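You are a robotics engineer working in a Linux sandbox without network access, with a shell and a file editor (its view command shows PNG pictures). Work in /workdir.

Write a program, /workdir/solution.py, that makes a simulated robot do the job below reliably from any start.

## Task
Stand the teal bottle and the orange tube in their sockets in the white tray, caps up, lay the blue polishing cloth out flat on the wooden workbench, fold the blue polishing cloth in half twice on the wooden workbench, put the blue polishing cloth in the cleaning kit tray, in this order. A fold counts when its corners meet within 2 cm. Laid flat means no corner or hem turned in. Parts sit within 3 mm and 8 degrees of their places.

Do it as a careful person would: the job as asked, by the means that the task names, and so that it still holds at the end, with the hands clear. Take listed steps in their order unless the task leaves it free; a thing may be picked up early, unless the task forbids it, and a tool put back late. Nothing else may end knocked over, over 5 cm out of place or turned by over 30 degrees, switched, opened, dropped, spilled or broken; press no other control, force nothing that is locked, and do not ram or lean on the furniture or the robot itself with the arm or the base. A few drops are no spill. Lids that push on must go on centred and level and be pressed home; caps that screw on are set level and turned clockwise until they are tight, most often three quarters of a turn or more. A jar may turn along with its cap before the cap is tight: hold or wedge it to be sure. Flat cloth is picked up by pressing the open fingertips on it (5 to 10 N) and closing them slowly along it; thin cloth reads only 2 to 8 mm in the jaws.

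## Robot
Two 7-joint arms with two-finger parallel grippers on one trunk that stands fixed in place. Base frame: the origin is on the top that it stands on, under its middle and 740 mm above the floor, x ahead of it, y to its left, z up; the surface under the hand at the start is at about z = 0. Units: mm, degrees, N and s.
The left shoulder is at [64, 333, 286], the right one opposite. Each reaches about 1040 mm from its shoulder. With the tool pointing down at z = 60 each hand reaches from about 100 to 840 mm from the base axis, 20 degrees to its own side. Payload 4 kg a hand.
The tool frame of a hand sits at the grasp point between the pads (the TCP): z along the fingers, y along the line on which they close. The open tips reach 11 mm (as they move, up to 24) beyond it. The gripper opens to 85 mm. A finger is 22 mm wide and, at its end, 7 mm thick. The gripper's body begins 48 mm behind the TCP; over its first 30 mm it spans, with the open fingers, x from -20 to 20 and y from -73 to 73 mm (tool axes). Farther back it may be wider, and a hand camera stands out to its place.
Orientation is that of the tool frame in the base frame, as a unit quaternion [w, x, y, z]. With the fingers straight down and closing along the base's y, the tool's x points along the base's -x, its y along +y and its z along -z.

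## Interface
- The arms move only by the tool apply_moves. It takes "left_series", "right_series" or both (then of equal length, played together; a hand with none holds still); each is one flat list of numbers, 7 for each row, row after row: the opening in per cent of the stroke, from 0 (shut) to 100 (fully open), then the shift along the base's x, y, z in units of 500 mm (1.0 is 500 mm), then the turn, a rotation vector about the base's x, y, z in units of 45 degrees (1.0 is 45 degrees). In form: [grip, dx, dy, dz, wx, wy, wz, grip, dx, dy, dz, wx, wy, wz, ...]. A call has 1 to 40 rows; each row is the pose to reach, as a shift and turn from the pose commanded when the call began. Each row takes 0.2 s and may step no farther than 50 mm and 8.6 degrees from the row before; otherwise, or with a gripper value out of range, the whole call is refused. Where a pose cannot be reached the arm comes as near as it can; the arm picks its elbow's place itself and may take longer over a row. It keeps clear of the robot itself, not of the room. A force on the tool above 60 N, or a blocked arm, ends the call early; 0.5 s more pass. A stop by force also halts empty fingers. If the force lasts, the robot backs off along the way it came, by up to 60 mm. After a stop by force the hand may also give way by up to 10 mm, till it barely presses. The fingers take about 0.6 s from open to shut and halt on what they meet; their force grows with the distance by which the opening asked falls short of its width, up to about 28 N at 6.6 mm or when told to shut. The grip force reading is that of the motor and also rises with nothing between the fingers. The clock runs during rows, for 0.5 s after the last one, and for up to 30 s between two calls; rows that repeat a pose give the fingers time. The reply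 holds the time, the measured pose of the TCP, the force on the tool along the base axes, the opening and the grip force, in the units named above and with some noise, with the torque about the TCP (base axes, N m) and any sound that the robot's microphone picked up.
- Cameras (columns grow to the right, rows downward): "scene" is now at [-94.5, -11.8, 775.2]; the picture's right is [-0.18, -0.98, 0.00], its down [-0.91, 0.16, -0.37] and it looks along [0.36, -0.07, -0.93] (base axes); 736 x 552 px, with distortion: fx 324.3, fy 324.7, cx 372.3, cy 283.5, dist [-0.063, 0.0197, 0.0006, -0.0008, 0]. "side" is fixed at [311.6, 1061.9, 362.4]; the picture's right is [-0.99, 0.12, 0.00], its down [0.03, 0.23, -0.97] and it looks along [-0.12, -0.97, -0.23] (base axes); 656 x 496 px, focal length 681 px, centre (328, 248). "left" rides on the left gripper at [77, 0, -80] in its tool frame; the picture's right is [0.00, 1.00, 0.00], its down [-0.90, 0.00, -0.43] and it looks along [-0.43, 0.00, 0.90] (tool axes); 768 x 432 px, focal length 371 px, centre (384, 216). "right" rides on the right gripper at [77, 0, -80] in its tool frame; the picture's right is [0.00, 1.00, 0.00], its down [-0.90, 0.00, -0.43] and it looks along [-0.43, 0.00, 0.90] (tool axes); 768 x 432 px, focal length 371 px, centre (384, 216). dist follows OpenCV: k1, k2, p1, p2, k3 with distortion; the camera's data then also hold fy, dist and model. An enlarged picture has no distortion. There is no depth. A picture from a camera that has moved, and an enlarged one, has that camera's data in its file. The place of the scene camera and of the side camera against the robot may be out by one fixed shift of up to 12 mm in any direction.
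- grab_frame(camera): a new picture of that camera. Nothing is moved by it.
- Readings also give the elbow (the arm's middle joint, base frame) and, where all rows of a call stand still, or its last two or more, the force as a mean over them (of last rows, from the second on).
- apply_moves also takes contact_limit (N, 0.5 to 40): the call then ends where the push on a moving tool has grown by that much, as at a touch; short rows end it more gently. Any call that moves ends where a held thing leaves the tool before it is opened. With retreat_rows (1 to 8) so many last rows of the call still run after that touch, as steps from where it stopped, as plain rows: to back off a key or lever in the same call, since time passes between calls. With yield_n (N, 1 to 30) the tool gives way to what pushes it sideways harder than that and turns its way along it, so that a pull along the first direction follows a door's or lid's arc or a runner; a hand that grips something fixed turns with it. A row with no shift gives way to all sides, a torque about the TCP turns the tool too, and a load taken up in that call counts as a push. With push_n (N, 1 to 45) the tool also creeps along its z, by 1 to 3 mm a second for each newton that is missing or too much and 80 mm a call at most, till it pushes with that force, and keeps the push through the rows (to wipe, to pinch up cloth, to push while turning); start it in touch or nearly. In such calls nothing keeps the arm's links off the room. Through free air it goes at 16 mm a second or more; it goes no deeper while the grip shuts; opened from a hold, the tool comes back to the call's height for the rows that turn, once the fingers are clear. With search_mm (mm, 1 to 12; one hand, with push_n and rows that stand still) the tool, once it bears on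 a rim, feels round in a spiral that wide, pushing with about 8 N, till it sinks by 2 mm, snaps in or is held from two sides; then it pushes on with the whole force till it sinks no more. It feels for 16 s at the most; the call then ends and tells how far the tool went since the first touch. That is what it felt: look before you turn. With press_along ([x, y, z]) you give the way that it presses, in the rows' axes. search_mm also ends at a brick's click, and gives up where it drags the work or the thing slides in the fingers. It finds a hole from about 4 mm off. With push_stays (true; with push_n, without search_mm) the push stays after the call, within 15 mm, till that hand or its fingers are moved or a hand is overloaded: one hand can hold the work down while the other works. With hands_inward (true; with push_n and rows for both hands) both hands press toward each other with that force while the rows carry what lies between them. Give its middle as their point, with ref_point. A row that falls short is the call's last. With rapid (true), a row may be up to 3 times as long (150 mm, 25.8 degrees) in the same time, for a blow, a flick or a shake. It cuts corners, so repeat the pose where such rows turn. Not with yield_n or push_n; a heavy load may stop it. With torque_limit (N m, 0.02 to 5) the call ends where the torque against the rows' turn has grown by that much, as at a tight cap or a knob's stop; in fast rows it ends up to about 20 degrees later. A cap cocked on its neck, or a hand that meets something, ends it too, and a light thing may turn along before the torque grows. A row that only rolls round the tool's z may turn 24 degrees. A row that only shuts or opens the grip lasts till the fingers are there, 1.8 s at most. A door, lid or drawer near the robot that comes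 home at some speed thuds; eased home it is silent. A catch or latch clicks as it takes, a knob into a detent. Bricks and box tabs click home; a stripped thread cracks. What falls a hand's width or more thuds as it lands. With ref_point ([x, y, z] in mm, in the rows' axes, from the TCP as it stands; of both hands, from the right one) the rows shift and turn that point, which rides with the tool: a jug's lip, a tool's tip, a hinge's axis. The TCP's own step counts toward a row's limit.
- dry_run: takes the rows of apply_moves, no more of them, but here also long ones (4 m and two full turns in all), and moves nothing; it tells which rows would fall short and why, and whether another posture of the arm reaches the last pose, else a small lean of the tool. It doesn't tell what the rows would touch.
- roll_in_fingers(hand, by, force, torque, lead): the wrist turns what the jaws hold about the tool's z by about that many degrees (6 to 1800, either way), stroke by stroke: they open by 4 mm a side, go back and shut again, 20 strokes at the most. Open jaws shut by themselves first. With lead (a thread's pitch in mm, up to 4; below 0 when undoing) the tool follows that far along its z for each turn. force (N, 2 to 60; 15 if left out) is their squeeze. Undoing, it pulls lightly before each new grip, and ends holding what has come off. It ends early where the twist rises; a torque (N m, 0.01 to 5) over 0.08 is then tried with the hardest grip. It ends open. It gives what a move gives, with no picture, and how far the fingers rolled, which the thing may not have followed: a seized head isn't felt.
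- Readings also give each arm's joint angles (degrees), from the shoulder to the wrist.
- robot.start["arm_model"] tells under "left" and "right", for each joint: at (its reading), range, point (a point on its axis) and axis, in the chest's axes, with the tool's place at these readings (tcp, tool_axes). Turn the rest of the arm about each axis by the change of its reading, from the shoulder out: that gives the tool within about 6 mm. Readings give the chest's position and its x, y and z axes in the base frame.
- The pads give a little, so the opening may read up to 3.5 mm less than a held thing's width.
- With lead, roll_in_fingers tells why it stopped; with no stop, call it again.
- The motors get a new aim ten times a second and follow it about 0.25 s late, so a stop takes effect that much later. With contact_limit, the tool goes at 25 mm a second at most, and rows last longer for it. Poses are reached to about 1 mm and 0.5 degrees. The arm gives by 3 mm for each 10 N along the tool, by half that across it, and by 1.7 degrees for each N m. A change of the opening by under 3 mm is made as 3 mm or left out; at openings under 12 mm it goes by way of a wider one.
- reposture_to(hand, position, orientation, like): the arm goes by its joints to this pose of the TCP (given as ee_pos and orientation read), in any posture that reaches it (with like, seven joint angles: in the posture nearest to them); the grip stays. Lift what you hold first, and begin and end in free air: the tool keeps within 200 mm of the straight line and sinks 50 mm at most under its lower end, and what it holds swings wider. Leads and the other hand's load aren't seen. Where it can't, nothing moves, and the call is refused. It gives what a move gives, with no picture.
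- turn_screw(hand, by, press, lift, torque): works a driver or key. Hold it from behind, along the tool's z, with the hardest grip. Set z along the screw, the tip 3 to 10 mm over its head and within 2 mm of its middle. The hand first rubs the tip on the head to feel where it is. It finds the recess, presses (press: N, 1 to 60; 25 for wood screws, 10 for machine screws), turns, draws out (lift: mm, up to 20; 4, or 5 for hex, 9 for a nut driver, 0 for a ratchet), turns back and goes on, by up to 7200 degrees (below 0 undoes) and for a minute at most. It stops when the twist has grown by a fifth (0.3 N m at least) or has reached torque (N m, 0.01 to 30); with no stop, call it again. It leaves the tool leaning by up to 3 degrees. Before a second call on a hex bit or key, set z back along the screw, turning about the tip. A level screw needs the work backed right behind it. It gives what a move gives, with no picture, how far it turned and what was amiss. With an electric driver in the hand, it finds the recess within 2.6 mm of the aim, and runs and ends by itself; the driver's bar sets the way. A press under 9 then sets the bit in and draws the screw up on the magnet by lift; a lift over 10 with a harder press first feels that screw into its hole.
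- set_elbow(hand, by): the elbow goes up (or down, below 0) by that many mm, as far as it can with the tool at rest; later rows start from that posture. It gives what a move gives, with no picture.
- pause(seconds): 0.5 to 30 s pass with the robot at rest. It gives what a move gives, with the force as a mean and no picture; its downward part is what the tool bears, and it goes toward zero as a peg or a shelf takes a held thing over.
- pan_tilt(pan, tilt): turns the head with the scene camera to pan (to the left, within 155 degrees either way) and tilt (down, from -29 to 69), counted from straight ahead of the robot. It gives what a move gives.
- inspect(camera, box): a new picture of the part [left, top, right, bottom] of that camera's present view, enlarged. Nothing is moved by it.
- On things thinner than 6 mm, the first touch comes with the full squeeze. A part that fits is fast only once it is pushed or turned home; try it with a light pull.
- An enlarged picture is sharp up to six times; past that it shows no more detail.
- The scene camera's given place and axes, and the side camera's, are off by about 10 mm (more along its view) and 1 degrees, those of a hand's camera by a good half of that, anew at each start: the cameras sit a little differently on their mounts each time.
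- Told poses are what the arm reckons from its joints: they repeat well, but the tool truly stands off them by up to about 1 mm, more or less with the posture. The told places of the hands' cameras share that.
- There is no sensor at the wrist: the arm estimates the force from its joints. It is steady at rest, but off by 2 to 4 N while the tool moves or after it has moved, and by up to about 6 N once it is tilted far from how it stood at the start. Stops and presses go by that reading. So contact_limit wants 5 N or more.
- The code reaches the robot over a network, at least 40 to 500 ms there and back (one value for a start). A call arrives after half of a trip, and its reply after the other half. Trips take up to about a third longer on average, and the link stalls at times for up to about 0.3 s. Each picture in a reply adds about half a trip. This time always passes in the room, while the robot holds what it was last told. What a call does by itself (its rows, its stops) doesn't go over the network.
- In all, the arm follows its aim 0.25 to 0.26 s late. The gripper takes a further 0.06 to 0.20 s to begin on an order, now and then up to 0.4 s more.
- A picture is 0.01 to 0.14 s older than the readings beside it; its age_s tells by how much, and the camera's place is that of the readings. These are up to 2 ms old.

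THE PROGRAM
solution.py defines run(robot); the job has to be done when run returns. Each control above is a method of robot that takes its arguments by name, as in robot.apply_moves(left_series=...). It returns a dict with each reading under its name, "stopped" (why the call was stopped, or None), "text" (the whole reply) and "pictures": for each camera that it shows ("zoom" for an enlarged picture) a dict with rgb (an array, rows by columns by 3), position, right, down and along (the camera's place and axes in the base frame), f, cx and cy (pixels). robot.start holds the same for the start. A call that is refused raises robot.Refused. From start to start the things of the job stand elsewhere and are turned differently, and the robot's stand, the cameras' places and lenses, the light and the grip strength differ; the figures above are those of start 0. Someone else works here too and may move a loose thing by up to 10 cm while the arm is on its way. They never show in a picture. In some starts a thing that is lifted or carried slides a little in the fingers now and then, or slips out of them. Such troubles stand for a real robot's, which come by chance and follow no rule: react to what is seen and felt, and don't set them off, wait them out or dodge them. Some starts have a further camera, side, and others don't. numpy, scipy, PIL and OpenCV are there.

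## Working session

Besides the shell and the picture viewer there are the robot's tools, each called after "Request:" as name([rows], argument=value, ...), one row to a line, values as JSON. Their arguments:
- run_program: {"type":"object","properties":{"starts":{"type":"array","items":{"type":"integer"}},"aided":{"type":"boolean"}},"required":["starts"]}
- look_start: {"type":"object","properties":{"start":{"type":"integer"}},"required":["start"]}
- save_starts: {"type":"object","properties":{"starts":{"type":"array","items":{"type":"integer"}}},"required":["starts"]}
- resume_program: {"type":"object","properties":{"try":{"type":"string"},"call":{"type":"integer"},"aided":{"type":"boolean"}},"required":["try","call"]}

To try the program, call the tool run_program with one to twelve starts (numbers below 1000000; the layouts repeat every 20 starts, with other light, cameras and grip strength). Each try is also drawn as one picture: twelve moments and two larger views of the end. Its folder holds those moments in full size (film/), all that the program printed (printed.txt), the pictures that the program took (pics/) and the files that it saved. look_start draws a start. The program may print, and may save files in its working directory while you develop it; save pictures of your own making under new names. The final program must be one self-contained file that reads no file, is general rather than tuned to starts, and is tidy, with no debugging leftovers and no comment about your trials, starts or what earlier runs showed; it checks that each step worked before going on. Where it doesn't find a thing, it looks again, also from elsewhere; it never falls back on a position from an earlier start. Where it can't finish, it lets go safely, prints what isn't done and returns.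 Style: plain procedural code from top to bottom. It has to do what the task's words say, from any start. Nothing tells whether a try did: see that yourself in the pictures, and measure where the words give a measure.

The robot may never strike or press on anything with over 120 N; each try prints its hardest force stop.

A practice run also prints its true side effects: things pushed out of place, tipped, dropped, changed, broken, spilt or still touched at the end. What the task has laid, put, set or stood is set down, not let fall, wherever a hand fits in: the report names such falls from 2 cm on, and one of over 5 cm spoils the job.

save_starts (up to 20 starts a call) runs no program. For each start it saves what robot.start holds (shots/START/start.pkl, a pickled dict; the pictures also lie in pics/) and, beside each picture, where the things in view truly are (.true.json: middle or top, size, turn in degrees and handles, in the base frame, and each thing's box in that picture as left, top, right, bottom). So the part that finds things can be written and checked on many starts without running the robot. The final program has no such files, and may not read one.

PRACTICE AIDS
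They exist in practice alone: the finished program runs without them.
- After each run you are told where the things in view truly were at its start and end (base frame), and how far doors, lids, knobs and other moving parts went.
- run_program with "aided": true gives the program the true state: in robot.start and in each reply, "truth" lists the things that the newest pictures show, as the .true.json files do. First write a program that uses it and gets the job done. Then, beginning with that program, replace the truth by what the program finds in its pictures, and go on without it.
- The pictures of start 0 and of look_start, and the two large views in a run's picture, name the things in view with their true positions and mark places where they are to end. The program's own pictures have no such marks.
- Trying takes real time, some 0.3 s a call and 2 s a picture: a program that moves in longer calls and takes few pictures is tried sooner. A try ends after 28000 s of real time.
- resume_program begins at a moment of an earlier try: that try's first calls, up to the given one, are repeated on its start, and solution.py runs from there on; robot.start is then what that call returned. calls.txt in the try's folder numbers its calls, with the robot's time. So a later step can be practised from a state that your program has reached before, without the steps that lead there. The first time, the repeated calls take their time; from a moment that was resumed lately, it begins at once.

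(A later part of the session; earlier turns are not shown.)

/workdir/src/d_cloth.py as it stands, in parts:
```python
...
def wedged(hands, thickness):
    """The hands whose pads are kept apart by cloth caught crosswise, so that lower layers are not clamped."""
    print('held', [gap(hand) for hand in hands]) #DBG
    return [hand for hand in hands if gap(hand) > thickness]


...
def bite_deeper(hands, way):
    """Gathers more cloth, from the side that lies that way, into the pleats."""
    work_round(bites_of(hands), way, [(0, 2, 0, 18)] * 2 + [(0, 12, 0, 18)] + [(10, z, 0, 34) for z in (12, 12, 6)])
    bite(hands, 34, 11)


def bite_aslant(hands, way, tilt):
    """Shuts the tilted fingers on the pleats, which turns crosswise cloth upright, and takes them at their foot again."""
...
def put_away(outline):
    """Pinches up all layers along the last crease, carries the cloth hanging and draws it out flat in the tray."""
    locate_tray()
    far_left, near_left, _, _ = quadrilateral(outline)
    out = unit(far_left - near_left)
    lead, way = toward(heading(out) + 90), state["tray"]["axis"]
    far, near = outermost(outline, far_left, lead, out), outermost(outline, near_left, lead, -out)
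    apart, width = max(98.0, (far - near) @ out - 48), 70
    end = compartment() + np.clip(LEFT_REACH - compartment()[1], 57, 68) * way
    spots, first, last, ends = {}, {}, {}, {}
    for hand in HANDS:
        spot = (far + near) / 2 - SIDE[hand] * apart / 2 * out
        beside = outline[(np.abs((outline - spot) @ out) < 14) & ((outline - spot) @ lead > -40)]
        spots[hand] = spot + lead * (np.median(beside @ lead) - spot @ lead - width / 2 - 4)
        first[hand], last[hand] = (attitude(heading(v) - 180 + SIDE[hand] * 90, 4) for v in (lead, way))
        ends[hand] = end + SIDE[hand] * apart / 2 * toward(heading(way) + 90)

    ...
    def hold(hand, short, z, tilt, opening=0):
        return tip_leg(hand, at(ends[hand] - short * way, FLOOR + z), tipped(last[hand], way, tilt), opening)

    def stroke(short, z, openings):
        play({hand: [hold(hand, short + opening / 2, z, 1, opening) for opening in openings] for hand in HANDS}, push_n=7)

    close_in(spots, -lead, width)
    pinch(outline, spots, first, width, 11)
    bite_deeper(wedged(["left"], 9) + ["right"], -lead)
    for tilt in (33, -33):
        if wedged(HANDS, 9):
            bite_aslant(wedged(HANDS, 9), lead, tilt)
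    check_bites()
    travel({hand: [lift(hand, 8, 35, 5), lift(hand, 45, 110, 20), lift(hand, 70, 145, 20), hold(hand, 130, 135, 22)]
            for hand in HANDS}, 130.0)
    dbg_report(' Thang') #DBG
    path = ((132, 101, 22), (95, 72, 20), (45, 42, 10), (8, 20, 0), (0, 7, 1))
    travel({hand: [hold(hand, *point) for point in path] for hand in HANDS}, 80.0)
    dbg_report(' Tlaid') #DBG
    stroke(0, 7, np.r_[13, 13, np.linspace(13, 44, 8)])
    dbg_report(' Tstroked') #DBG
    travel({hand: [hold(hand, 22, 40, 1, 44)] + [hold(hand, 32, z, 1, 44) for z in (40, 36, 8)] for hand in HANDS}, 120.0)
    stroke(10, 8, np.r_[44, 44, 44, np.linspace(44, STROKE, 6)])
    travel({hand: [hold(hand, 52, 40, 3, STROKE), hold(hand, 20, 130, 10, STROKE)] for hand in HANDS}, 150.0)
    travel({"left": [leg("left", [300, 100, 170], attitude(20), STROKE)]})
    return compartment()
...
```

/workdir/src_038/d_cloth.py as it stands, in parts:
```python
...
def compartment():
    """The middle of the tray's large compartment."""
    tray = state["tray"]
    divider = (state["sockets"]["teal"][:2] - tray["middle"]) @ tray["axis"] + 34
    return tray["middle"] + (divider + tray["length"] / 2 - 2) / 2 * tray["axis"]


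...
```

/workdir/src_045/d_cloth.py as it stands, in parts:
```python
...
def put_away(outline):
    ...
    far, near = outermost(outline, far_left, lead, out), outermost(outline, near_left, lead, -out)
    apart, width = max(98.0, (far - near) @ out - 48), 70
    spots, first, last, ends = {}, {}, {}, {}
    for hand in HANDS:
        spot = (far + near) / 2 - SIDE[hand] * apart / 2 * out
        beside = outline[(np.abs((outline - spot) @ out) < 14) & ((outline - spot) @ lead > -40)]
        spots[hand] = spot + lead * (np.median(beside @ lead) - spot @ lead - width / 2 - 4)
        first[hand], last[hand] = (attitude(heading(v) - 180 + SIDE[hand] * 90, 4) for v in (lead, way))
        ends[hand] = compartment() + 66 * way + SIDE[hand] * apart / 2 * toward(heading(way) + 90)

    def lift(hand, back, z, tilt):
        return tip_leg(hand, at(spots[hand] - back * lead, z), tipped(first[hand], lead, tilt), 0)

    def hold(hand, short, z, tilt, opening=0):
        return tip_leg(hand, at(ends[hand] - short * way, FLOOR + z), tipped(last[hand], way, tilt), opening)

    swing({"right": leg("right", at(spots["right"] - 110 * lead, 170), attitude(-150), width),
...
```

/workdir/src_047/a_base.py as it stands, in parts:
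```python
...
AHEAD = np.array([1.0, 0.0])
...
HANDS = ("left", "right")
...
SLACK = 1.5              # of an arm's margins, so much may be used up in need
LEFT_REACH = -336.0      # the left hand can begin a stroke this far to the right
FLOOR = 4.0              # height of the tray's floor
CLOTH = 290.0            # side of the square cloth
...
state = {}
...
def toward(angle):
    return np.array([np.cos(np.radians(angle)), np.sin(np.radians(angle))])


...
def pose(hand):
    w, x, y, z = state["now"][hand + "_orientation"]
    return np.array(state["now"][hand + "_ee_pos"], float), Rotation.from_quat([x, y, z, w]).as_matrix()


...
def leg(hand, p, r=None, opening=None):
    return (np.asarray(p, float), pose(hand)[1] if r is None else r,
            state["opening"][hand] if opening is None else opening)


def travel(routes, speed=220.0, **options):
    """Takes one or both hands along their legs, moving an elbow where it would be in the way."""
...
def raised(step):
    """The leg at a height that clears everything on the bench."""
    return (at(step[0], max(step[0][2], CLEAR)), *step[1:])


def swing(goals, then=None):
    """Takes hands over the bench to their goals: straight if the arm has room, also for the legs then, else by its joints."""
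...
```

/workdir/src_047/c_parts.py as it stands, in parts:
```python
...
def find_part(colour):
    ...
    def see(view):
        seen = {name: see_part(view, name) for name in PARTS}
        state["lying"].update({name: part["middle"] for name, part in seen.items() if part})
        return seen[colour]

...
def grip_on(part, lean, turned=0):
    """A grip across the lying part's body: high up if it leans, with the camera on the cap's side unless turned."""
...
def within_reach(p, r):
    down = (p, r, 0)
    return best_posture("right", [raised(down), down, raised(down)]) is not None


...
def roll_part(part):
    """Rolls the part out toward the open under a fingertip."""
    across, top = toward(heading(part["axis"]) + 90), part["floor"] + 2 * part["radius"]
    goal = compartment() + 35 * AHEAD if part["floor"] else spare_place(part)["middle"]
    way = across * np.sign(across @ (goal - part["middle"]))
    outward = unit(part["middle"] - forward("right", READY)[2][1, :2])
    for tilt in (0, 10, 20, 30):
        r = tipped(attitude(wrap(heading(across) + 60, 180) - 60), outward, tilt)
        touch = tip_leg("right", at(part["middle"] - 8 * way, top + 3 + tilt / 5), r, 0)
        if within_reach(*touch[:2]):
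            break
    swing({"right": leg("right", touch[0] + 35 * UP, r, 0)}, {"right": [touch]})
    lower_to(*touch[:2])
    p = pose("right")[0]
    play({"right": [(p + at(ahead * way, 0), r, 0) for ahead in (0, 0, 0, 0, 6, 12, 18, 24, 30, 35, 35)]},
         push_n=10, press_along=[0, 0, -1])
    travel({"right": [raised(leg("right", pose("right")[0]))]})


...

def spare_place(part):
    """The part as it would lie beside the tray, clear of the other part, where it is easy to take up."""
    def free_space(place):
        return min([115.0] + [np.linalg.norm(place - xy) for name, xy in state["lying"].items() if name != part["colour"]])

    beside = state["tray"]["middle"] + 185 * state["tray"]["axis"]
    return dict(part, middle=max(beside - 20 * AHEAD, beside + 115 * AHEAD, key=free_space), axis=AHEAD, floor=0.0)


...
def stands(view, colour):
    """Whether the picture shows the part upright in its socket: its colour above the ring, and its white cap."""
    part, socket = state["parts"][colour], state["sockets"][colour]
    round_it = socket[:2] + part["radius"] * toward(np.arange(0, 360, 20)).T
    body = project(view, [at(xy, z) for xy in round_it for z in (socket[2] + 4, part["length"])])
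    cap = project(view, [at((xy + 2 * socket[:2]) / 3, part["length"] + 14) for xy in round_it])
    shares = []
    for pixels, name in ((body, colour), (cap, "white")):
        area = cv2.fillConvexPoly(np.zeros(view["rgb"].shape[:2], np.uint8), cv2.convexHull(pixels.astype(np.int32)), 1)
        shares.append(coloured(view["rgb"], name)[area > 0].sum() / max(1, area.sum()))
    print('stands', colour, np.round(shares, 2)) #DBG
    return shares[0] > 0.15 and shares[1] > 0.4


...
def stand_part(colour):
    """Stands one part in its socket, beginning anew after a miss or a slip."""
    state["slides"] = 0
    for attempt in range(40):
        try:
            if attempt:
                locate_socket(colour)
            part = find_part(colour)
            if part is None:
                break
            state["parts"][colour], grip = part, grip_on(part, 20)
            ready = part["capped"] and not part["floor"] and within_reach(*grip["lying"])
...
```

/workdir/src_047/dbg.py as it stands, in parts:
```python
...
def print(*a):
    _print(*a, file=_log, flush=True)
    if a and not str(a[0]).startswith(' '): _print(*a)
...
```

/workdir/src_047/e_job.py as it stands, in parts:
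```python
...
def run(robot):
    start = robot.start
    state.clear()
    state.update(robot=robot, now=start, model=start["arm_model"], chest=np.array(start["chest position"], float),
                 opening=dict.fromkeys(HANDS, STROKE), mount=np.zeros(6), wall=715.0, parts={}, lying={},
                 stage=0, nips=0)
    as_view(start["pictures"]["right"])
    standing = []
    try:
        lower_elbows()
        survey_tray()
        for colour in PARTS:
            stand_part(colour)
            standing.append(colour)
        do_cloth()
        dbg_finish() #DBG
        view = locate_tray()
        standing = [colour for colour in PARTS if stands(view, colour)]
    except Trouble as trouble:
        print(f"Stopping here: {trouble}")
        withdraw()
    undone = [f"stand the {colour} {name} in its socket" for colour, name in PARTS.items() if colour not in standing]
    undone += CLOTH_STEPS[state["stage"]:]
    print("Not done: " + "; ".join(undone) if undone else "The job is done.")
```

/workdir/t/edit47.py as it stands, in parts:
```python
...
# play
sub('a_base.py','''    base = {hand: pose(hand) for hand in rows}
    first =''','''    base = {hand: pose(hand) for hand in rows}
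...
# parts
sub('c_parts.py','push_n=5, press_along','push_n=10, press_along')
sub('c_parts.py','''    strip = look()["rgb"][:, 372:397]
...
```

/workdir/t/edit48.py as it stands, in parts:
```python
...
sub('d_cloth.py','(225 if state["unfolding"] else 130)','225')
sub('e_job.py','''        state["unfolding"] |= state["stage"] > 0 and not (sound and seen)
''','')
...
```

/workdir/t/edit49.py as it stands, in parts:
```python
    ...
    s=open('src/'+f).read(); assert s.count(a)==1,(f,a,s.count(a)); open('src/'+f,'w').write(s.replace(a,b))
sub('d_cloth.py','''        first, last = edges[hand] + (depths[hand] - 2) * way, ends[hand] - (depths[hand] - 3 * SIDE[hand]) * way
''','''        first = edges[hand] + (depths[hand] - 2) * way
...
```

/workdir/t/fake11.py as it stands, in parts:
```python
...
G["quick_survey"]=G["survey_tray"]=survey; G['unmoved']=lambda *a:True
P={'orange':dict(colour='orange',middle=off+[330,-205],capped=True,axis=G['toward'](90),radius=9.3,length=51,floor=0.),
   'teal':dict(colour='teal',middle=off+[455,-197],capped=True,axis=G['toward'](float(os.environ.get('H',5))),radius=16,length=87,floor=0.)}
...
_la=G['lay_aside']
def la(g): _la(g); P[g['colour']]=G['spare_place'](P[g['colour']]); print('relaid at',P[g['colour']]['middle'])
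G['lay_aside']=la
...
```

```bash
cd /workdir; cat > t/edit50.py <<'E'
def sub(f,a,b):
    s=open('src/'+f).read(); assert s.count(a)==1,(f,a,s.count(a)); open('src/'+f,'w').write(s.replace(a,b))
s=open('src/c_parts.py').read(); i=s.index('def spare_place'); j=s.index('    travel({"right": [raised(leg("right", pose("right")[0]))]})\n    swing({"right": leg("right", p + 45')
s=s[:i]+'''def spare_places(part):
    """Two places beside the tray, clear of the other part, where the part is easy to take up."""
    def free_space(place):
        return min([110.0] + [np.linalg.norm(place - xy) for name, xy in state["lying"].items() if name != part["colour"]])

    beside = state["tray"]["middle"] + 185 * state["tray"]["axis"]
    return sorted((beside + ahead * AHEAD for ahead in (115, 50, -20)), key=free_space, reverse=True)[:2]


def lay_aside(grip):
    """Lays the held part down beside the tray, its cap ahead or as nearly so as the arm allows, and lets go of it."""
    poses = (grip_on(dict(grip, middle=place, axis=toward(angle), floor=0.0), grip["lean"], grip["turned"])["lying"]
             for angle in (0, 40, -40, 80, -80) for place in spare_places(grip))
    p, r = next((lying for lying in poses if within_reach(*lying)), grip["lying"])
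'''+s[j:]
open('src/c_parts.py','w').write(s)
sub('c_parts.py','spare_place(part)["middle"]','spare_places(part)[0]')
sub('c_parts.py','shares[0] > 0.15 and shares[1] > 0.4','shares[0] > 0.05 and shares[1] > 0.4')
sub('c_parts.py','range(40)','range(30)')
sub('c_parts.py','''        state["lying"].update({name: part["middle"] for name, part in seen.items() if part})
''','''        state["lying"].update({name: part["middle"] for name, part in seen.items() if part})
''')
sub('e_job.py','''            standing.append(colour)
''','''            standing.append(colour)
            state["lying"].pop(colour, None)
''')
sub('d_cloth.py','''    bite_deeper(wedged(["left"], 9) + ["right"], -lead)
    for tilt in (33, -33):
        if wedged(HANDS, 9):
            bite_aslant(wedged(HANDS, 9), lead, tilt)
''','''    for tilt in (-33, 33):
        if wedged(HANDS, 9):
            bite_aslant(wedged(HANDS, 9), lead, tilt)
    if wedged(HANDS, 9):
        bite_deeper(wedged(HANDS, 9), -lead)
''')
sub('d_cloth.py','np.clip(LEFT_REACH - compartment()[1], 57, 68) * way','66 * way')
sub('a_base.py','LEFT_REACH = -336.0      # the left hand can begin a stroke this far to the right\n','')
sub('d_cloth.py','''    path = ((132, 101, 22), (95, 72, 20), (45, 42, 10), (8, 20, 0), (0, 7, 1))
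''','''    # A shallow descent sweeps the hanging corners back instead of folding them under.
    path = ((132, 101, 22), (100, 85, 22), (68, 68, 18), (38, 45, 10), (8, 20, 0), (0, 7, 1))
''')
E
python3 t/edit50.py; python3 final.py; sed -i "s/P\[g\['colour'\]\]=G\['spare_place'\](P\[g\['colour'\]\])/P[g['colour']]=dict(P[g['colour']],middle=G['spare_places'](g)[0],axis=G['AHEAD'])/" t/fake11.py; cd /tmp; (H=-145 M=wl python3 /workdir/t/fake11.py 177 | tail -14) & (sed "s/axis=G\['toward'\](90)/axis=G['toward'](-145)/" /workdir/t/fake11.py > /workdir/t/fake12.py; python3 /workdir/t/fake12.py 117 | tail -12); wait; (python3 /workdir/t/fake11.py 143 | tail -2) & (python3 /workdir/t/fake11.py 100 | tail -2); wait; cd /workdir; grep -c DBG solution.py; cp solution.py sol_049.py; rm -rf src_049; cp -r src src_049
```

```text
1423 lines; longest 126
== teal 64
relaid at [ 270. -250.]
== orange 126
== spread 26
== fold_once 22
== fold_again 35
== put_away 45
The job is done.
END 293 (np.float64(0.2), 'right', 86) rep 16 elbows 20 troubles 4 short 0
== teal 68
== orange 100
== spread 26
== fold_once 22
While trying to fold it in half again: the fingers did not clamp the lower layer
While trying to fold it in half again: the fingers did not clamp the lower layer
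While trying to fold it in half again: the fingers did not clamp the lower layer
While trying to fold it in half again: the fingers did not clamp the lower layer
== fold_again 43
== put_away 68
The job is done.
END 446 (np.float64(-0.4), 'right', 48) rep 16 elbows 20 troubles 4 short 0
The job is done.
END 254 (np.float64(0.6), 'right', 178) rep 16 elbows 20 troubles 4 short 0
The job is done.
END 250 (np.float64(0.6), 'right', 91) rep 16 elbows 20 troubles 4 short 0
0
```

Request:
run_program(starts=[357,163,202,205,207,210,213,214,216,218])

```text
start 357: the program ran to its end; ended at 351 s after 149 calls; force stops 0; side effects: none; picture: runs/049_start357/film.png
truly, at the start (base frame, mm): teal mist bottle middle [364.0, -238.0, 16.0], turned -89.0 degrees; orange swab tube middle [280.0, -255.0, 9.0], turned 0.0 degrees; blue polishing cloth middle [314.0, 40.0, 16.0], its own corners [[246.0, 112.0, 13.0], [301.0, 39.0, 1.0], [335.0, -127.0, 1.0], [381.0, 125.0, 1.0]], 36% lying open; wooden workbench top [289.0, -185.0, 0.0], turned 90.0 degrees; cleaning kit tray top [290.0, -403.0, 4.0], turned 90.0 degrees; cleaning kit tray middle [290.0, -435.0, 15.0], turned -90.0 degrees
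truly, at the end (base frame, mm): teal mist bottle middle [250.0, -537.0, 58.0], turned -15.0 degrees; orange swab tube middle [339.0, -537.0, 36.0], turned -16.0 degrees; blue polishing cloth middle [284.0, -396.0, 8.0], its own corners [[341.0, -471.0, 21.0], [337.0, -472.0, 5.0], [327.0, -483.0, 5.0], [320.0, -482.0, 12.0]], 26% lying open; wooden workbench top [289.0, -185.0, 0.0], turned 90.0 degrees; cleaning kit tray top [290.0, -404.0, 4.0], turned 90.0 degrees; cleaning kit tray middle [290.0, -435.0, 15.0], turned -90.0 degrees; purple t-shirt middle [419.0, -767.0, 44.0], its own corners (two of the hem, then the upper outer ends) [[512.0, -759.0, 4.0], [408.0, -786.0, 2.0], [499.0, -639.0, 12.0], [487.0, -827.0, 1.0]], the middle of its top edge [308.0, -736.0, 4.0], 12% lying open; picking mat middle [185.0, 155.0, -236.0], turned -90.0 degrees
The job is done.

start 163: the program ran to its end; ended at 318 s after 155 calls; force stops 0; side effects: none; picture: runs/049_start163/film.png
truly, at the start (base frame, mm): teal mist bottle middle [437.0, -155.0, 16.0], turned -85.0 degrees; orange swab tube middle [330.0, -155.0, 9.0], turned 0.0 degrees; blue polishing cloth middle [364.0, 140.0, 16.0], its own corners [[296.0, 212.0, 13.0], [351.0, 139.0, 1.0], [385.0, -26.0, 1.0], [430.0, 226.0, 1.0]], 36% lying open; wooden workbench top [339.0, -85.0, 0.0], turned 90.0 degrees; cleaning kit tray top [340.0, -303.0, 4.0], turned 90.0 degrees; cleaning kit tray middle [340.0, -335.0, 15.0], turned -90.0 degrees
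truly, at the end (base frame, mm): teal mist bottle middle [302.0, -436.0, 58.0], turned -15.0 degrees; orange swab tube middle [391.0, -436.0, 36.0], turned -18.0 degrees; blue polishing cloth middle [344.0, -301.0, 7.0], its own corners [[412.0, -359.0, 18.0], [419.0, -361.0, 5.0], [420.0, -365.0, 6.0], [408.0, -367.0, 9.0]], 26% lying open; wooden workbench top [339.0, -85.0, 0.0], turned 90.0 degrees; cleaning kit tray top [341.0, -303.0, 4.0], turned 90.0 degrees; cleaning kit tray middle [341.0, -334.0, 15.0], turned -90.0 degrees; purple t-shirt middle [469.0, -667.0, 44.0], its own corners (two of the hem, then the upper outer ends) [[562.0, -659.0, 4.0], [458.0, -686.0, 2.0], [549.0, -539.0, 12.0], [537.0, -727.0, 1.0]], the middle of its top edge [358.0, -636.0, 4.0], 12% lying open
The job is done.

start 202: the program ran to its end; ended at 339 s after 162 calls; force stops 0; side effects: none; picture: runs/049_start202/film.png
truly, at the start (base frame, mm): teal mist bottle middle [444.0, -187.0, 16.0], turned -95.0 degrees; orange swab tube middle [330.0, -205.0, 9.0], turned 0.0 degrees; blue polishing cloth middle [364.0, 90.0, 16.0], its own corners [[296.0, 162.0, 13.0], [351.0, 89.0, 1.0], [385.0, -76.0, 1.0], [431.0, 176.0, 1.0]], 36% lying open; wooden workbench top [339.0, -135.0, 0.0], turned 90.0 degrees; cleaning kit tray top [340.0, -353.0, 4.0], turned 90.0 degrees; cleaning kit tray middle [340.0, -385.0, 15.0], turned -90.0 degrees
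truly, at the end (base frame, mm): teal mist bottle middle [300.0, -485.0, 58.0], turned -14.0 degrees; orange swab tube middle [389.0, -486.0, 36.0], turned -16.0 degrees; blue polishing cloth middle [340.0, -343.0, 8.0], its own corners [[405.0, -400.0, 19.0], [411.0, -412.0, 5.0], [414.0, -414.0, 5.0], [401.0, -402.0, 17.0]], 26% lying open; wooden workbench top [339.0, -135.0, 0.0], turned 90.0 degrees; cleaning kit tray top [340.0, -352.0, 4.0], turned 90.0 degrees; cleaning kit tray middle [340.0, -384.0, 15.0], turned -90.0 degrees; purple t-shirt middle [469.0, -717.0, 44.0], its own corners (two of the hem, then the upper outer ends) [[562.0, -709.0, 4.0], [458.0, -736.0, 2.0], [549.0, -589.0, 12.0], [537.0, -777.0, 1.0]], the middle of its top edge [358.0, -686.0, 4.0], 12% lying open
The job is done.

start 205: the program ran to its end; ended at 355 s after 164 calls; force stops 0; side effects: none; picture: runs/049_start205/film.png
truly, at the start (base frame, mm): teal mist bottle middle [422.0, -195.0, 16.0], turned -93.0 degrees; orange swab tube middle [330.0, -205.0, 9.0], turned 0.0 degrees; blue polishing cloth middle [364.0, 90.0, 16.0], its own corners [[296.0, 162.0, 13.0], [351.0, 89.0, 1.0], [385.0, -76.0, 1.0], [431.0, 176.0, 1.0]], 36% lying open; wooden workbench top [339.0, -135.0, 0.0], turned 90.0 degrees; cleaning kit tray top [340.0, -353.0, 4.0], turned 90.0 degrees; cleaning kit tray middle [340.0, -385.0, 15.0], turned -90.0 degrees
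truly, at the end (base frame, mm): teal mist bottle middle [300.0, -488.0, 58.0], turned -15.0 degrees; orange swab tube middle [390.0, -488.0, 36.0], turned -21.0 degrees; blue polishing cloth middle [340.0, -342.0, 7.0], its own corners [[403.0, -409.0, 19.0], [407.0, -410.0, 5.0], [411.0, -410.0, 5.0], [400.0, -412.0, 10.0]], 26% lying open; wooden workbench top [339.0, -135.0, 0.0], turned 90.0 degrees; cleaning kit tray top [340.0, -354.0, 4.0], turned 90.0 degrees; cleaning kit tray middle [340.0, -386.0, 15.0], turned -90.0 degrees; purple t-shirt middle [469.0, -717.0, 44.0], its own corners (two of the hem, then the upper outer ends) [[562.0, -709.0, 4.0], [458.0, -736.0, 2.0], [549.0, -589.0, 12.0], [537.0, -777.0, 1.0]], the middle of its top edge [358.0, -686.0, 4.0], 12% lying open
The job is done.

start 207: the program ran to its end; ended at 311 s after 158 calls; force stops 0; side effects: none; picture: runs/049_start207/film.png
truly, at the start (base frame, mm): teal mist bottle middle [467.0, -184.0, 16.0], turned -71.0 degrees; orange swab tube middle [330.0, -205.0, 9.0], turned 0.0 degrees; blue polishing cloth middle [364.0, 90.0, 16.0], its own corners [[296.0, 162.0, 13.0], [351.0, 89.0, 1.0], [385.0, -76.0, 1.0], [431.0, 176.0, 1.0]], 36% lying open; wooden workbench top [339.0, -135.0, 0.0], turned 90.0 degrees; cleaning kit tray top [340.0, -353.0, 4.0], turned 90.0 degrees; cleaning kit tray middle [340.0, -385.0, 15.0], turned -90.0 degrees
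truly, at the end (base frame, mm): teal mist bottle middle [301.0, -488.0, 58.0], turned -16.0 degrees; orange swab tube middle [390.0, -488.0, 36.0], turned -16.0 degrees; blue polishing cloth middle [341.0, -349.0, 7.0], its own corners [[406.0, -414.0, 17.0], [408.0, -419.0, 5.0], [409.0, -421.0, 5.0], [399.0, -419.0, 15.0]], 26% lying open; wooden workbench top [339.0, -135.0, 0.0], turned 90.0 degrees; cleaning kit tray top [340.0, -354.0, 4.0], turned 90.0 degrees; cleaning kit tray middle [340.0, -386.0, 15.0], turned -90.0 degrees; purple t-shirt middle [469.0, -717.0, 44.0], its own corners (two of the hem, then the upper outer ends) [[562.0, -709.0, 4.0], [458.0, -736.0, 2.0], [549.0, -589.0, 12.0], [537.0, -777.0, 1.0]], the middle of its top edge [358.0, -686.0, 4.0], 12% lying open
The job is done.

start 210: the program ran to its end; ended at 357 s after 160 calls; force stops 0; side effects: none; picture: runs/049_start210/film.png
truly, at the start (base frame, mm): teal mist bottle middle [461.0, -196.0, 16.0], turned -100.0 degrees; orange swab tube middle [330.0, -205.0, 9.0], turned 0.0 degrees; blue polishing cloth middle [364.0, 90.0, 16.0], its own corners [[296.0, 162.0, 13.0], [351.0, 89.0, 1.0], [385.0, -76.0, 1.0], [431.0, 176.0, 1.0]], 36% lying open; wooden workbench top [339.0, -135.0, 0.0], turned 90.0 degrees; cleaning kit tray top [340.0, -353.0, 4.0], turned 90.0 degrees; cleaning kit tray middle [340.0, -385.0, 15.0], turned -90.0 degrees
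truly, at the end (base frame, mm): teal mist bottle middle [300.0, -486.0, 58.0], turned -14.0 degrees; orange swab tube middle [390.0, -487.0, 36.0], turned -16.0 degrees; blue polishing cloth middle [341.0, -340.0, 8.0], its own corners [[406.0, -407.0, 17.0], [410.0, -405.0, 5.0], [409.0, -406.0, 5.0], [408.0, -407.0, 10.0]], 25% lying open; wooden workbench top [339.0, -135.0, 0.0], turned 90.0 degrees; cleaning kit tray top [340.0, -353.0, 4.0], turned 90.0 degrees; cleaning kit tray middle [340.0, -385.0, 15.0], turned -90.0 degrees; purple t-shirt middle [469.0, -717.0, 44.0], its own corners (two of the hem, then the upper outer ends) [[562.0, -709.0, 4.0], [458.0, -736.0, 2.0], [549.0, -589.0, 12.0], [537.0, -777.0, 1.0]], the middle of its top edge [358.0, -686.0, 4.0], 12% lying open
The job is done.

start 213: the program ran to its end; ended at 600 s after 274 calls; force stops 0; side effects: none; picture: runs/049_start213/film.png
truly, at the start (base frame, mm): teal mist bottle middle [472.0, -195.0, 16.0], turned -112.0 degrees; orange swab tube middle [330.0, -205.0, 9.0], turned 0.0 degrees; blue polishing cloth middle [364.0, 90.0, 16.0], its own corners [[296.0, 162.0, 13.0], [351.0, 89.0, 1.0], [385.0, -77.0, 1.0], [431.0, 175.0, 1.0]], 36% lying open; wooden workbench top [339.0, -135.0, 0.0], turned 90.0 degrees; cleaning kit tray top [340.0, -354.0, 4.0], turned 90.0 degrees; cleaning kit tray middle [340.0, -385.0, 15.0], turned -90.0 degrees
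truly, at the end (base frame, mm): teal mist bottle middle [299.0, -488.0, 58.0], turned -49.0 degrees; orange swab tube middle [389.0, -488.0, 36.0], turned -19.0 degrees; blue polishing cloth middle [345.0, -336.0, 8.0], its own corners [[423.0, -387.0, 19.0], [413.0, -400.0, 5.0], [418.0, -402.0, 5.0], [415.0, -397.0, 17.0]], 26% lying open; wooden workbench top [339.0, -135.0, 0.0], turned 90.0 degrees; cleaning kit tray top [340.0, -354.0, 4.0], turned 90.0 degrees; cleaning kit tray middle [340.0, -386.0, 15.0], turned -90.0 degrees; purple t-shirt middle [468.0, -718.0, 44.0], its own corners (two of the hem, then the upper outer ends) [[562.0, -710.0, 4.0], [458.0, -737.0, 2.0], [549.0, -589.0, 12.0], [537.0, -777.0, 1.0]], the middle of its top edge [358.0, -686.0, 4.0], 12% lying open
Standing the teal part: stopped in row 5 (right hand): the held thing left the tool; the commanded pose is now the measured one
Standing the teal part: stopped (right hand): the held thing left the tool; the commanded pose is now the measured one
Standing the teal part: stopped in row 5 (right hand): the held thing left the tool; the commanded pose is now the measured one
The job is done.

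start 214: the program ran to its end; ended at 325 s after 154 calls; force stops 0; side effects: none; picture: runs/049_start214/film.png
truly, at the start (base frame, mm): teal mist bottle middle [476.0, -187.0, 16.0], turned -73.0 degrees; orange swab tube middle [330.0, -205.0, 9.0], turned 0.0 degrees; blue polishing cloth middle [364.0, 90.0, 16.0], its own corners [[296.0, 162.0, 13.0], [351.0, 89.0, 1.0], [385.0, -76.0, 1.0], [431.0, 176.0, 1.0]], 36% lying open; wooden workbench top [339.0, -135.0, 0.0], turned 90.0 degrees; cleaning kit tray top [340.0, -353.0, 4.0], turned 90.0 degrees; cleaning kit tray middle [340.0, -385.0, 15.0], turned -90.0 degrees
truly, at the end (base frame, mm): teal mist bottle middle [301.0, -487.0, 58.0], turned -16.0 degrees; orange swab tube middle [390.0, -486.0, 36.0], turned -16.0 degrees; blue polishing cloth middle [344.0, -339.0, 8.0], its own corners [[412.0, -395.0, 17.0], [418.0, -404.0, 5.0], [417.0, -405.0, 5.0], [406.0, -407.0, 12.0]], 25% lying open; wooden workbench top [339.0, -135.0, 0.0], turned 90.0 degrees; cleaning kit tray top [340.0, -353.0, 4.0], turned 90.0 degrees; cleaning kit tray middle [340.0, -385.0, 15.0], turned -90.0 degrees; purple t-shirt middle [469.0, -717.0, 44.0], its own corners (two of the hem, then the upper outer ends) [[562.0, -709.0, 4.0], [458.0, -736.0, 2.0], [549.0, -589.0, 12.0], [537.0, -777.0, 1.0]], the middle of its top edge [358.0, -686.0, 4.0], 12% lying open
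The job is done.

start 216: the program ran to its end; ended at 168 s after 93 calls; force stops 0; side effects: none; picture: runs/049_start216/film.png
truly, at the start (base frame, mm): teal mist bottle middle [467.0, -196.0, 16.0], turned -96.0 degrees; orange swab tube middle [330.0, -205.0, 9.0], turned 0.0 degrees; blue polishing cloth middle [364.0, 90.0, 16.0], its own corners [[296.0, 162.0, 13.0], [351.0, 89.0, 1.0], [385.0, -76.0, 1.0], [431.0, 176.0, 1.0]], 36% lying open; wooden workbench top [339.0, -135.0, 0.0], turned 90.0 degrees; cleaning kit tray top [340.0, -353.0, 4.0], turned 90.0 degrees; cleaning kit tray middle [340.0, -385.0, 15.0], turned -90.0 degrees
truly, at the end (base frame, mm): teal mist bottle middle [292.0, -484.0, 58.0], turned -18.0 degrees; orange swab tube middle [382.0, -485.0, 36.0], turned -17.0 degrees; blue polishing cloth middle [364.0, 90.0, 16.0], its own corners [[296.0, 162.0, 13.0], [351.0, 89.0, 1.0], [385.0, -76.0, 1.0], [431.0, 176.0, 1.0]], 36% lying open; wooden workbench top [339.0, -135.0, 0.0], turned 90.0 degrees; cleaning kit tray top [336.0, -351.0, 4.0], turned 88.0 degrees; cleaning kit tray middle [335.0, -383.0, 15.0], turned -92.0 degrees; purple t-shirt middle [469.0, -717.0, 44.0], its own corners (two of the hem, then the upper outer ends) [[562.0, -709.0, 4.0], [458.0, -736.0, 2.0], [549.0, -589.0, 12.0], [537.0, -777.0, 1.0]], the middle of its top edge [358.0, -686.0, 4.0], 12% lying open
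Stopping here: the orange part does not stand in its socket
Not done: stand the orange tube in its socket; lay the cloth out flat; fold the cloth in half; fold it in half again; put it in the tray

start 218: the program ran to its end; ended at 358 s after 164 calls; force stops 0; side effects: none; picture: runs/049_start218/film.png
truly, at the start (base frame, mm): teal mist bottle middle [413.0, -189.0, 16.0], turned -103.0 degrees; orange swab tube middle [330.0, -205.0, 9.0], turned 0.0 degrees; blue polishing cloth middle [364.0, 90.0, 16.0], its own corners [[296.0, 162.0, 13.0], [351.0, 89.0, 1.0], [385.0, -76.0, 1.0], [431.0, 176.0, 1.0]], 36% lying open; wooden workbench top [339.0, -135.0, 0.0], turned 90.0 degrees; cleaning kit tray top [340.0, -353.0, 4.0], turned 90.0 degrees; cleaning kit tray middle [340.0, -385.0, 15.0], turned -90.0 degrees
truly, at the end (base frame, mm): teal mist bottle middle [301.0, -481.0, 58.0], turned -13.0 degrees; orange swab tube middle [392.0, -480.0, 36.0], turned -15.0 degrees; blue polishing cloth middle [335.0, -338.0, 8.0], its own corners [[403.0, -402.0, 17.0], [398.0, -410.0, 5.0], [401.0, -411.0, 5.0], [404.0, -398.0, 9.0]], 26% lying open; wooden workbench top [339.0, -135.0, 0.0], turned 90.0 degrees; cleaning kit tray top [341.0, -348.0, 4.0], turned 90.0 degrees; cleaning kit tray middle [341.0, -379.0, 15.0], turned -90.0 degrees; purple t-shirt middle [469.0, -717.0, 44.0], its own corners (two of the hem, then the upper outer ends) [[562.0, -709.0, 4.0], [458.0, -736.0, 2.0], [549.0, -589.0, 12.0], [537.0, -777.0, 1.0]], the middle of its top edge [358.0, -686.0, 4.0], 12% lying open
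The job is done.
```

```bash
cd /workdir; cat runs/049_start216/printed.txt; ls runs/049_start216/pics | tail -30; grep -n "def stands" -A60 src/c_parts.py; grep -n "def locate_tray" -A50 src/*.py
```

```text
Stopping here: the orange part does not stand in its socket
Not done: stand the orange tube in its socket; lay the cloth out flat; fold the cloth in half; fold it in half again; put it in the tray
064_right.json
064_right.png
068_right.json
068_right.png
071_right.json
071_right.png
074_right.json
074_right.png
079_right.json
079_right.png
086_right.json
086_right.png
088_right.json
088_right.png
092_right.json
092_right.png
094_right.json
094_right.png
096_right.json
096_right.png
100_right.json
100_right.png
102_right.json
102_right.png
106_right.json
106_right.png
108_right.json
108_right.png
112_right.json
112_right.png
208:def stands(view, colour):
209-    """Whether the picture shows the part upright in its socket: its colour above the ring, and its white cap."""
210-    part, socket = state["parts"][colour], state["sockets"][colour]
211-    round_it = socket[:2] + part["radius"] * toward(np.arange(0, 360, 20)).T
212-    body = project(view, [at(xy, z) for xy in round_it for z in (socket[2] + 4, part["length"])])
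213-    cap = project(view, [at((xy + 2 * socket[:2]) / 3, part["length"] + 14) for xy in round_it])
214-    shares = []
215-    for pixels, name in ((body, colour), (cap, "white")):
216-        area = cv2.fillConvexPoly(np.zeros(view["rgb"].shape[:2], np.uint8), cv2.convexHull(pixels.astype(np.int32)), 1)
217-        shares.append(coloured(view["rgb"], name)[area > 0].sum() / max(1, area.sum()))
218-    print('stands', colour, np.round(shares, 2)) #DBG
219-    return shares[0] > 0.05 and shares[1] > 0.4
220-
221-
222-def locate_socket(colour):
223-    """Looks at the empty socket again, in case the tray has been nudged."""
224-    top, _, _, plainness = see_ring(locate_tray(), state["sockets"][colour])
225-    print('  socket', np.round(top - state["sockets"][colour], 1), round(plainness, 2)) #DBG
226-    if plainness > PLAIN and 1.5 < np.linalg.norm(top - state["sockets"][colour]) < 12:
227-        state["sockets"][colour] = top
228-
229-
230-def stand_part(colour):
231-    """Stands one part in its socket, beginning anew after a miss or a slip."""
232-    state["slides"] = 0
233-    for attempt in range(30):
234-        try:
235-            if attempt:
236-                locate_socket(colour)
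237-            part = find_part(colour)
238-            if part is None:
239-                break
240-            state["parts"][colour], grip = part, grip_on(part, 20)
241-            ready = part["capped"] and not part["floor"] and within_reach(*grip["lying"])
242-            grip = grip if ready else any_grip(part)
243-            if grip is None or cramped(part):
244-                roll_part(part)
245-            elif not ready:
246-                pick_part(grip)
247-                lay_aside(grip)
248-            else:
249-                pick_part(grip)
250-                seat_part(grip, state["sockets"][colour])
251-                if stands(locate_tray(), colour):
252-                    return
253-        except Trouble as trouble:
254-            print(f"Standing the {colour} part: {trouble}")
255-            withdraw()
256-    if colour not in state["parts"] or not stands(locate_tray(), colour):
257-        raise Trouble(f"the {colour} part does not stand in its socket")
258-
259-
src/b_sight.py:225:def locate_tray():
src/b_sight.py-226-    """Looks at the tray again and, if it was moved, carries its sockets along."""
src/b_sight.py-227-    old = state["tray"]
src/b_sight.py-228-    tray = search(see_tray, old["middle"] - 60 * old["axis"])
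src/b_sight.py-229-    if tray is None:
src/b_sight.py-230-        raise Trouble("the tray was not found again")
src/b_sight.py-231-    spin = wrap(heading(tray["axis"]) - heading(old["axis"]), 180)
src/b_sight.py-232-    print('  tray', np.round(tray["middle"], 1), round(spin, 1), round(tray["length"]), round(tray["width"])) #DBG
src/b_sight.py-233-    if np.linalg.norm(tray["middle"] - old["middle"]) > 6 or abs(spin) > 3:
src/b_sight.py-234-        for colour, socket in state["sockets"].items():
src/b_sight.py-235-            state["sockets"][colour] = at(tray["middle"], 0) + turn([0, 0, spin]) @ (socket - at(old["middle"], 0))
src/b_sight.py-236-        state["tray"] = dict(tray, axis=toward(heading(old["axis"]) + spin))
src/b_sight.py-237-    return tray["view"]
src/b_sight.py-238-
src/b_sight.py-239-
```

```bash
cd /workdir; sed -n 130,240p src/b_sight.py; cat runs/049_start216/calls.txt | cut -c1-150 | sed -n 60,115p; python3 -c "
from PIL import Image
import glob
fs=sorted(glob.glob('runs/049_start216/pics/*_right.png'))[-12:]
print(fs)
W=Image.new('RGB',(3*640,4*360))
for i,f in enumerate(fs): W.paste(Image.open(f).resize((640,360)),((i%3)*640,(i//3)*360))
W.save('/tmp/m.png')"
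```

```text
    step, half = 0.25, 58.0
    rgb, _ = overhead(view, guess, half, guess[2], step)
    shades = cv2.GaussianBlur(np.log(rgb + 0.05), (0, 0), 1.5)
    shades = np.dstack([shades.mean(2), 2 * (shades[..., 0] - shades[..., 1]), 2 * (shades[..., 2] - shades[..., 1])])
    slopes = np.gradient(shades, axis=0), np.gradient(shades, axis=1)
    spokes = toward(np.arange(0, 360, 7.5)).T.astype(np.float32)

    def edges(middle, radii):
        points = ((middle + radii[:, None, None] * spokes + half) / step).astype(np.float32)
        along = [cv2.remap(slope, points[..., 1], points[..., 0], cv2.INTER_LINEAR) for slope in slopes]
        return np.sqrt(np.linalg.norm(along[0] * spokes[:, :1] + along[1] * spokes[:, 1:], axis=-1)).mean(-1)

    def best(middles, radii):
        edge = np.array([edges(middle, radii) for middle in middles])
        apart = radii[None, :] - radii[:, None]
        inner, outer = np.nonzero((apart > 3.5) & (apart < 12))
        pairs = edge[:, inner] + edge[:, outer]
        i, pair = np.unravel_index(pairs.argmax(), pairs.shape)
        return middles[i], radii[inner[pair]], radii[outer[pair]], pairs.max() / (2 * np.median(edge))

    def grid(extent, pitch):
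        line = np.arange(-extent, extent + pitch / 2, pitch)
        return np.stack(np.meshgrid(line, line), -1).reshape(-1, 2)

    middle, inner, outer, plainness = best(grid(24.0, 0.8), np.arange(7.0, 30.0, 0.5))
    close = np.arange(-0.6, 0.61, 0.1)
    middle, inner, outer, _ = best(middle + grid(0.8, 0.08), np.r_[inner + close, outer + close])
    return at(guess[:2] + middle, guess[2]), inner, outer, plainness


def fit_mount(sightings, rings):
    """The camera's error on its mount and the rings' places that best explain all sightings."""
    def misses(x):
        pixels = [project(remounted(view, x[:6]), x[6 + 3 * i:9 + 3 * i]) - pixel for view, i, pixel in sightings]
        return np.r_[np.ravel(pixels), x[:3] / 8, x[3:6] / 1.0]

    fit = least_squares(misses, np.r_[np.zeros(6), np.ravel(rings)], loss="soft_l1")
    return fit.x[:6], fit.x[6:].reshape(-1, 3), np.abs(fit.fun[:-6])


def survey_tray():
    """Finds the tray and its sockets, and from several views of them the right camera's error."""
    views = ((0, -20, 240, 90), (0, -5, 250, -110), (-55, -30, 200, 0), (-115, -5, 250, 40),
             (-90, -30, 370, 0), (-85, -20, 250, -70), (-30, -15, 250, 50), (-140, -20, 240, 0))
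    place = (360, -420)
    for attempt in range(3):
        tray = search(see_empty_tray, place)
        if tray is None:
            break
        guesses = [at(ring, 30) for ring in tray["rings"]]
        place = np.mean(tray["rings"], 0)
        sightings = []
        for yaw, lean, distance, aside in views:
            beyond = max((ring - place) @ toward(yaw) for ring in tray["rings"])
            target = at(place + aside * toward(yaw + 90) + beyond * toward(yaw), 20)
            try:
                view = view_from(target, yaw - 10 * attempt, lean, distance)
            except Trouble:
                continue
            for i, guess in enumerate(guesses):
                top, _, _, plainness = see_ring(view, guess)
                print('  ring', i, np.round(top, 1), round(plainness, 2)) #DBG
                if plainness > PLAIN:
                    sightings.append((view, i, project(view, top)))
            while len(sightings) >= 10 and min(np.bincount([i for _, i, _ in sightings], minlength=2)) >= 3:
                error, rings, misses = fit_mount(sightings, guesses)
                print('  mount', np.round(error, 2), np.round(rings, 1).tolist(), np.round(misses.max(), 2)) #DBG
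                if misses.max() < 1.5:
                    tray = see_tray(remounted(tray["view"], error)) or tray
                    tray["axis"] = tray["axis"] * np.sign(tray["axis"] @ (tray["middle"] - place))
                    state.update(mount=error, tray=tray, sockets={"teal": rings[0], "orange": rings[1]})
                    return
                sightings.pop(misses.argmax() // 2)
    raise Trouble("the tray's sockets were not found")


def in_tray_axes(offsets):
    """Offsets on the bench as measures along and across the tray."""
    axis = state["tray"]["axis"]
    return offsets @ np.array([axis, toward(heading(axis) + 90)]).T


def clear_of_tray(outline):
    """How far the outline keeps from the tray."""
    tray = state["tray"]
    return (np.abs(in_tray_axes(outline - tray["middle"])) - [tray["length"] / 2, tray["width"] / 2]).max(1).min()


def compartment():
    """The middle of the tray's large compartment."""
    tray = state["tray"]
    divider = (state["sockets"]["teal"][:2] - tray["middle"]) @ tray["axis"] + 34
    return tray["middle"] + (divider + tray["length"] / 2 - 2) / 2 * tray["axis"]


def locate_tray():
    """Looks at the tray again and, if it was moved, carries its sockets along."""
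    old = state["tray"]
    tray = search(see_tray, old["middle"] - 60 * old["axis"])
    if tray is None:
        raise Trouble("the tray was not found again")
    spin = wrap(heading(tray["axis"]) - heading(old["axis"]), 180)
    print('  tray', np.round(tray["middle"], 1), round(spin, 1), round(tray["length"]), round(tray["width"])) #DBG
    if np.linalg.norm(tray["middle"] - old["middle"]) > 6 or abs(spin) > 3:
        for colour, socket in state["sockets"].items():
            state["sockets"][colour] = at(tray["middle"], 0) + turn([0, 0, spin]) @ (socket - at(old["middle"], 0))
        state["tray"] = dict(tray, axis=toward(heading(old["axis"]) + spin))
    return tray["view"]


60 122.7 s reposture_to
61 123.6 s apply_moves
62 124.6 s apply_moves
63 124.7 s grab_frame
64 127.0 s apply_moves
65 128.0 s apply_moves
66 130.4 s apply_moves
67 133.5 s reposture_to
68 134.8 s apply_moves
69 134.9 s grab_frame
70 135.9 s apply_moves
71 136.0 s grab_frame
72 139.5 s reposture_to
73 140.3 s apply_moves
74 140.5 s grab_frame
75 141.5 s apply_moves
76 141.6 s grab_frame
77 144.3 s apply_moves
78 144.4 s grab_frame
79 148.8 s reposture_to
80 149.7 s apply_moves
81 149.8 s grab_frame
82 152.8 s apply_moves
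83 152.9 s grab_frame
84 157.2 s reposture_to
85 158.0 s apply_moves
86 158.1 s grab_frame
87 161.0 s apply_moves
88 161.1 s grab_frame
89 165.6 s reposture_to
90 166.4 s apply_moves
91 166.5 s grab_frame
92 167.5 s apply_moves
93 168.3 s apply_moves
['runs/049_start216/pics/074_right.png', 'runs/049_start216/pics/079_right.png', 'runs/049_start216/pics/086_right.png', 'runs/049_start216/pics/088_right.png', 'runs/049_start216/pics/092_right.png', 'runs/049_start216/pics/094_right.png', 'runs/049_start216/pics/096_right.png', 'runs/049_start216/pics/100_right.png', 'runs/049_start216/pics/102_right.png', 'runs/049_start216/pics/106_right.png', 'runs/049_start216/pics/108_right.png', 'runs/049_start216/pics/112_right.png']
```

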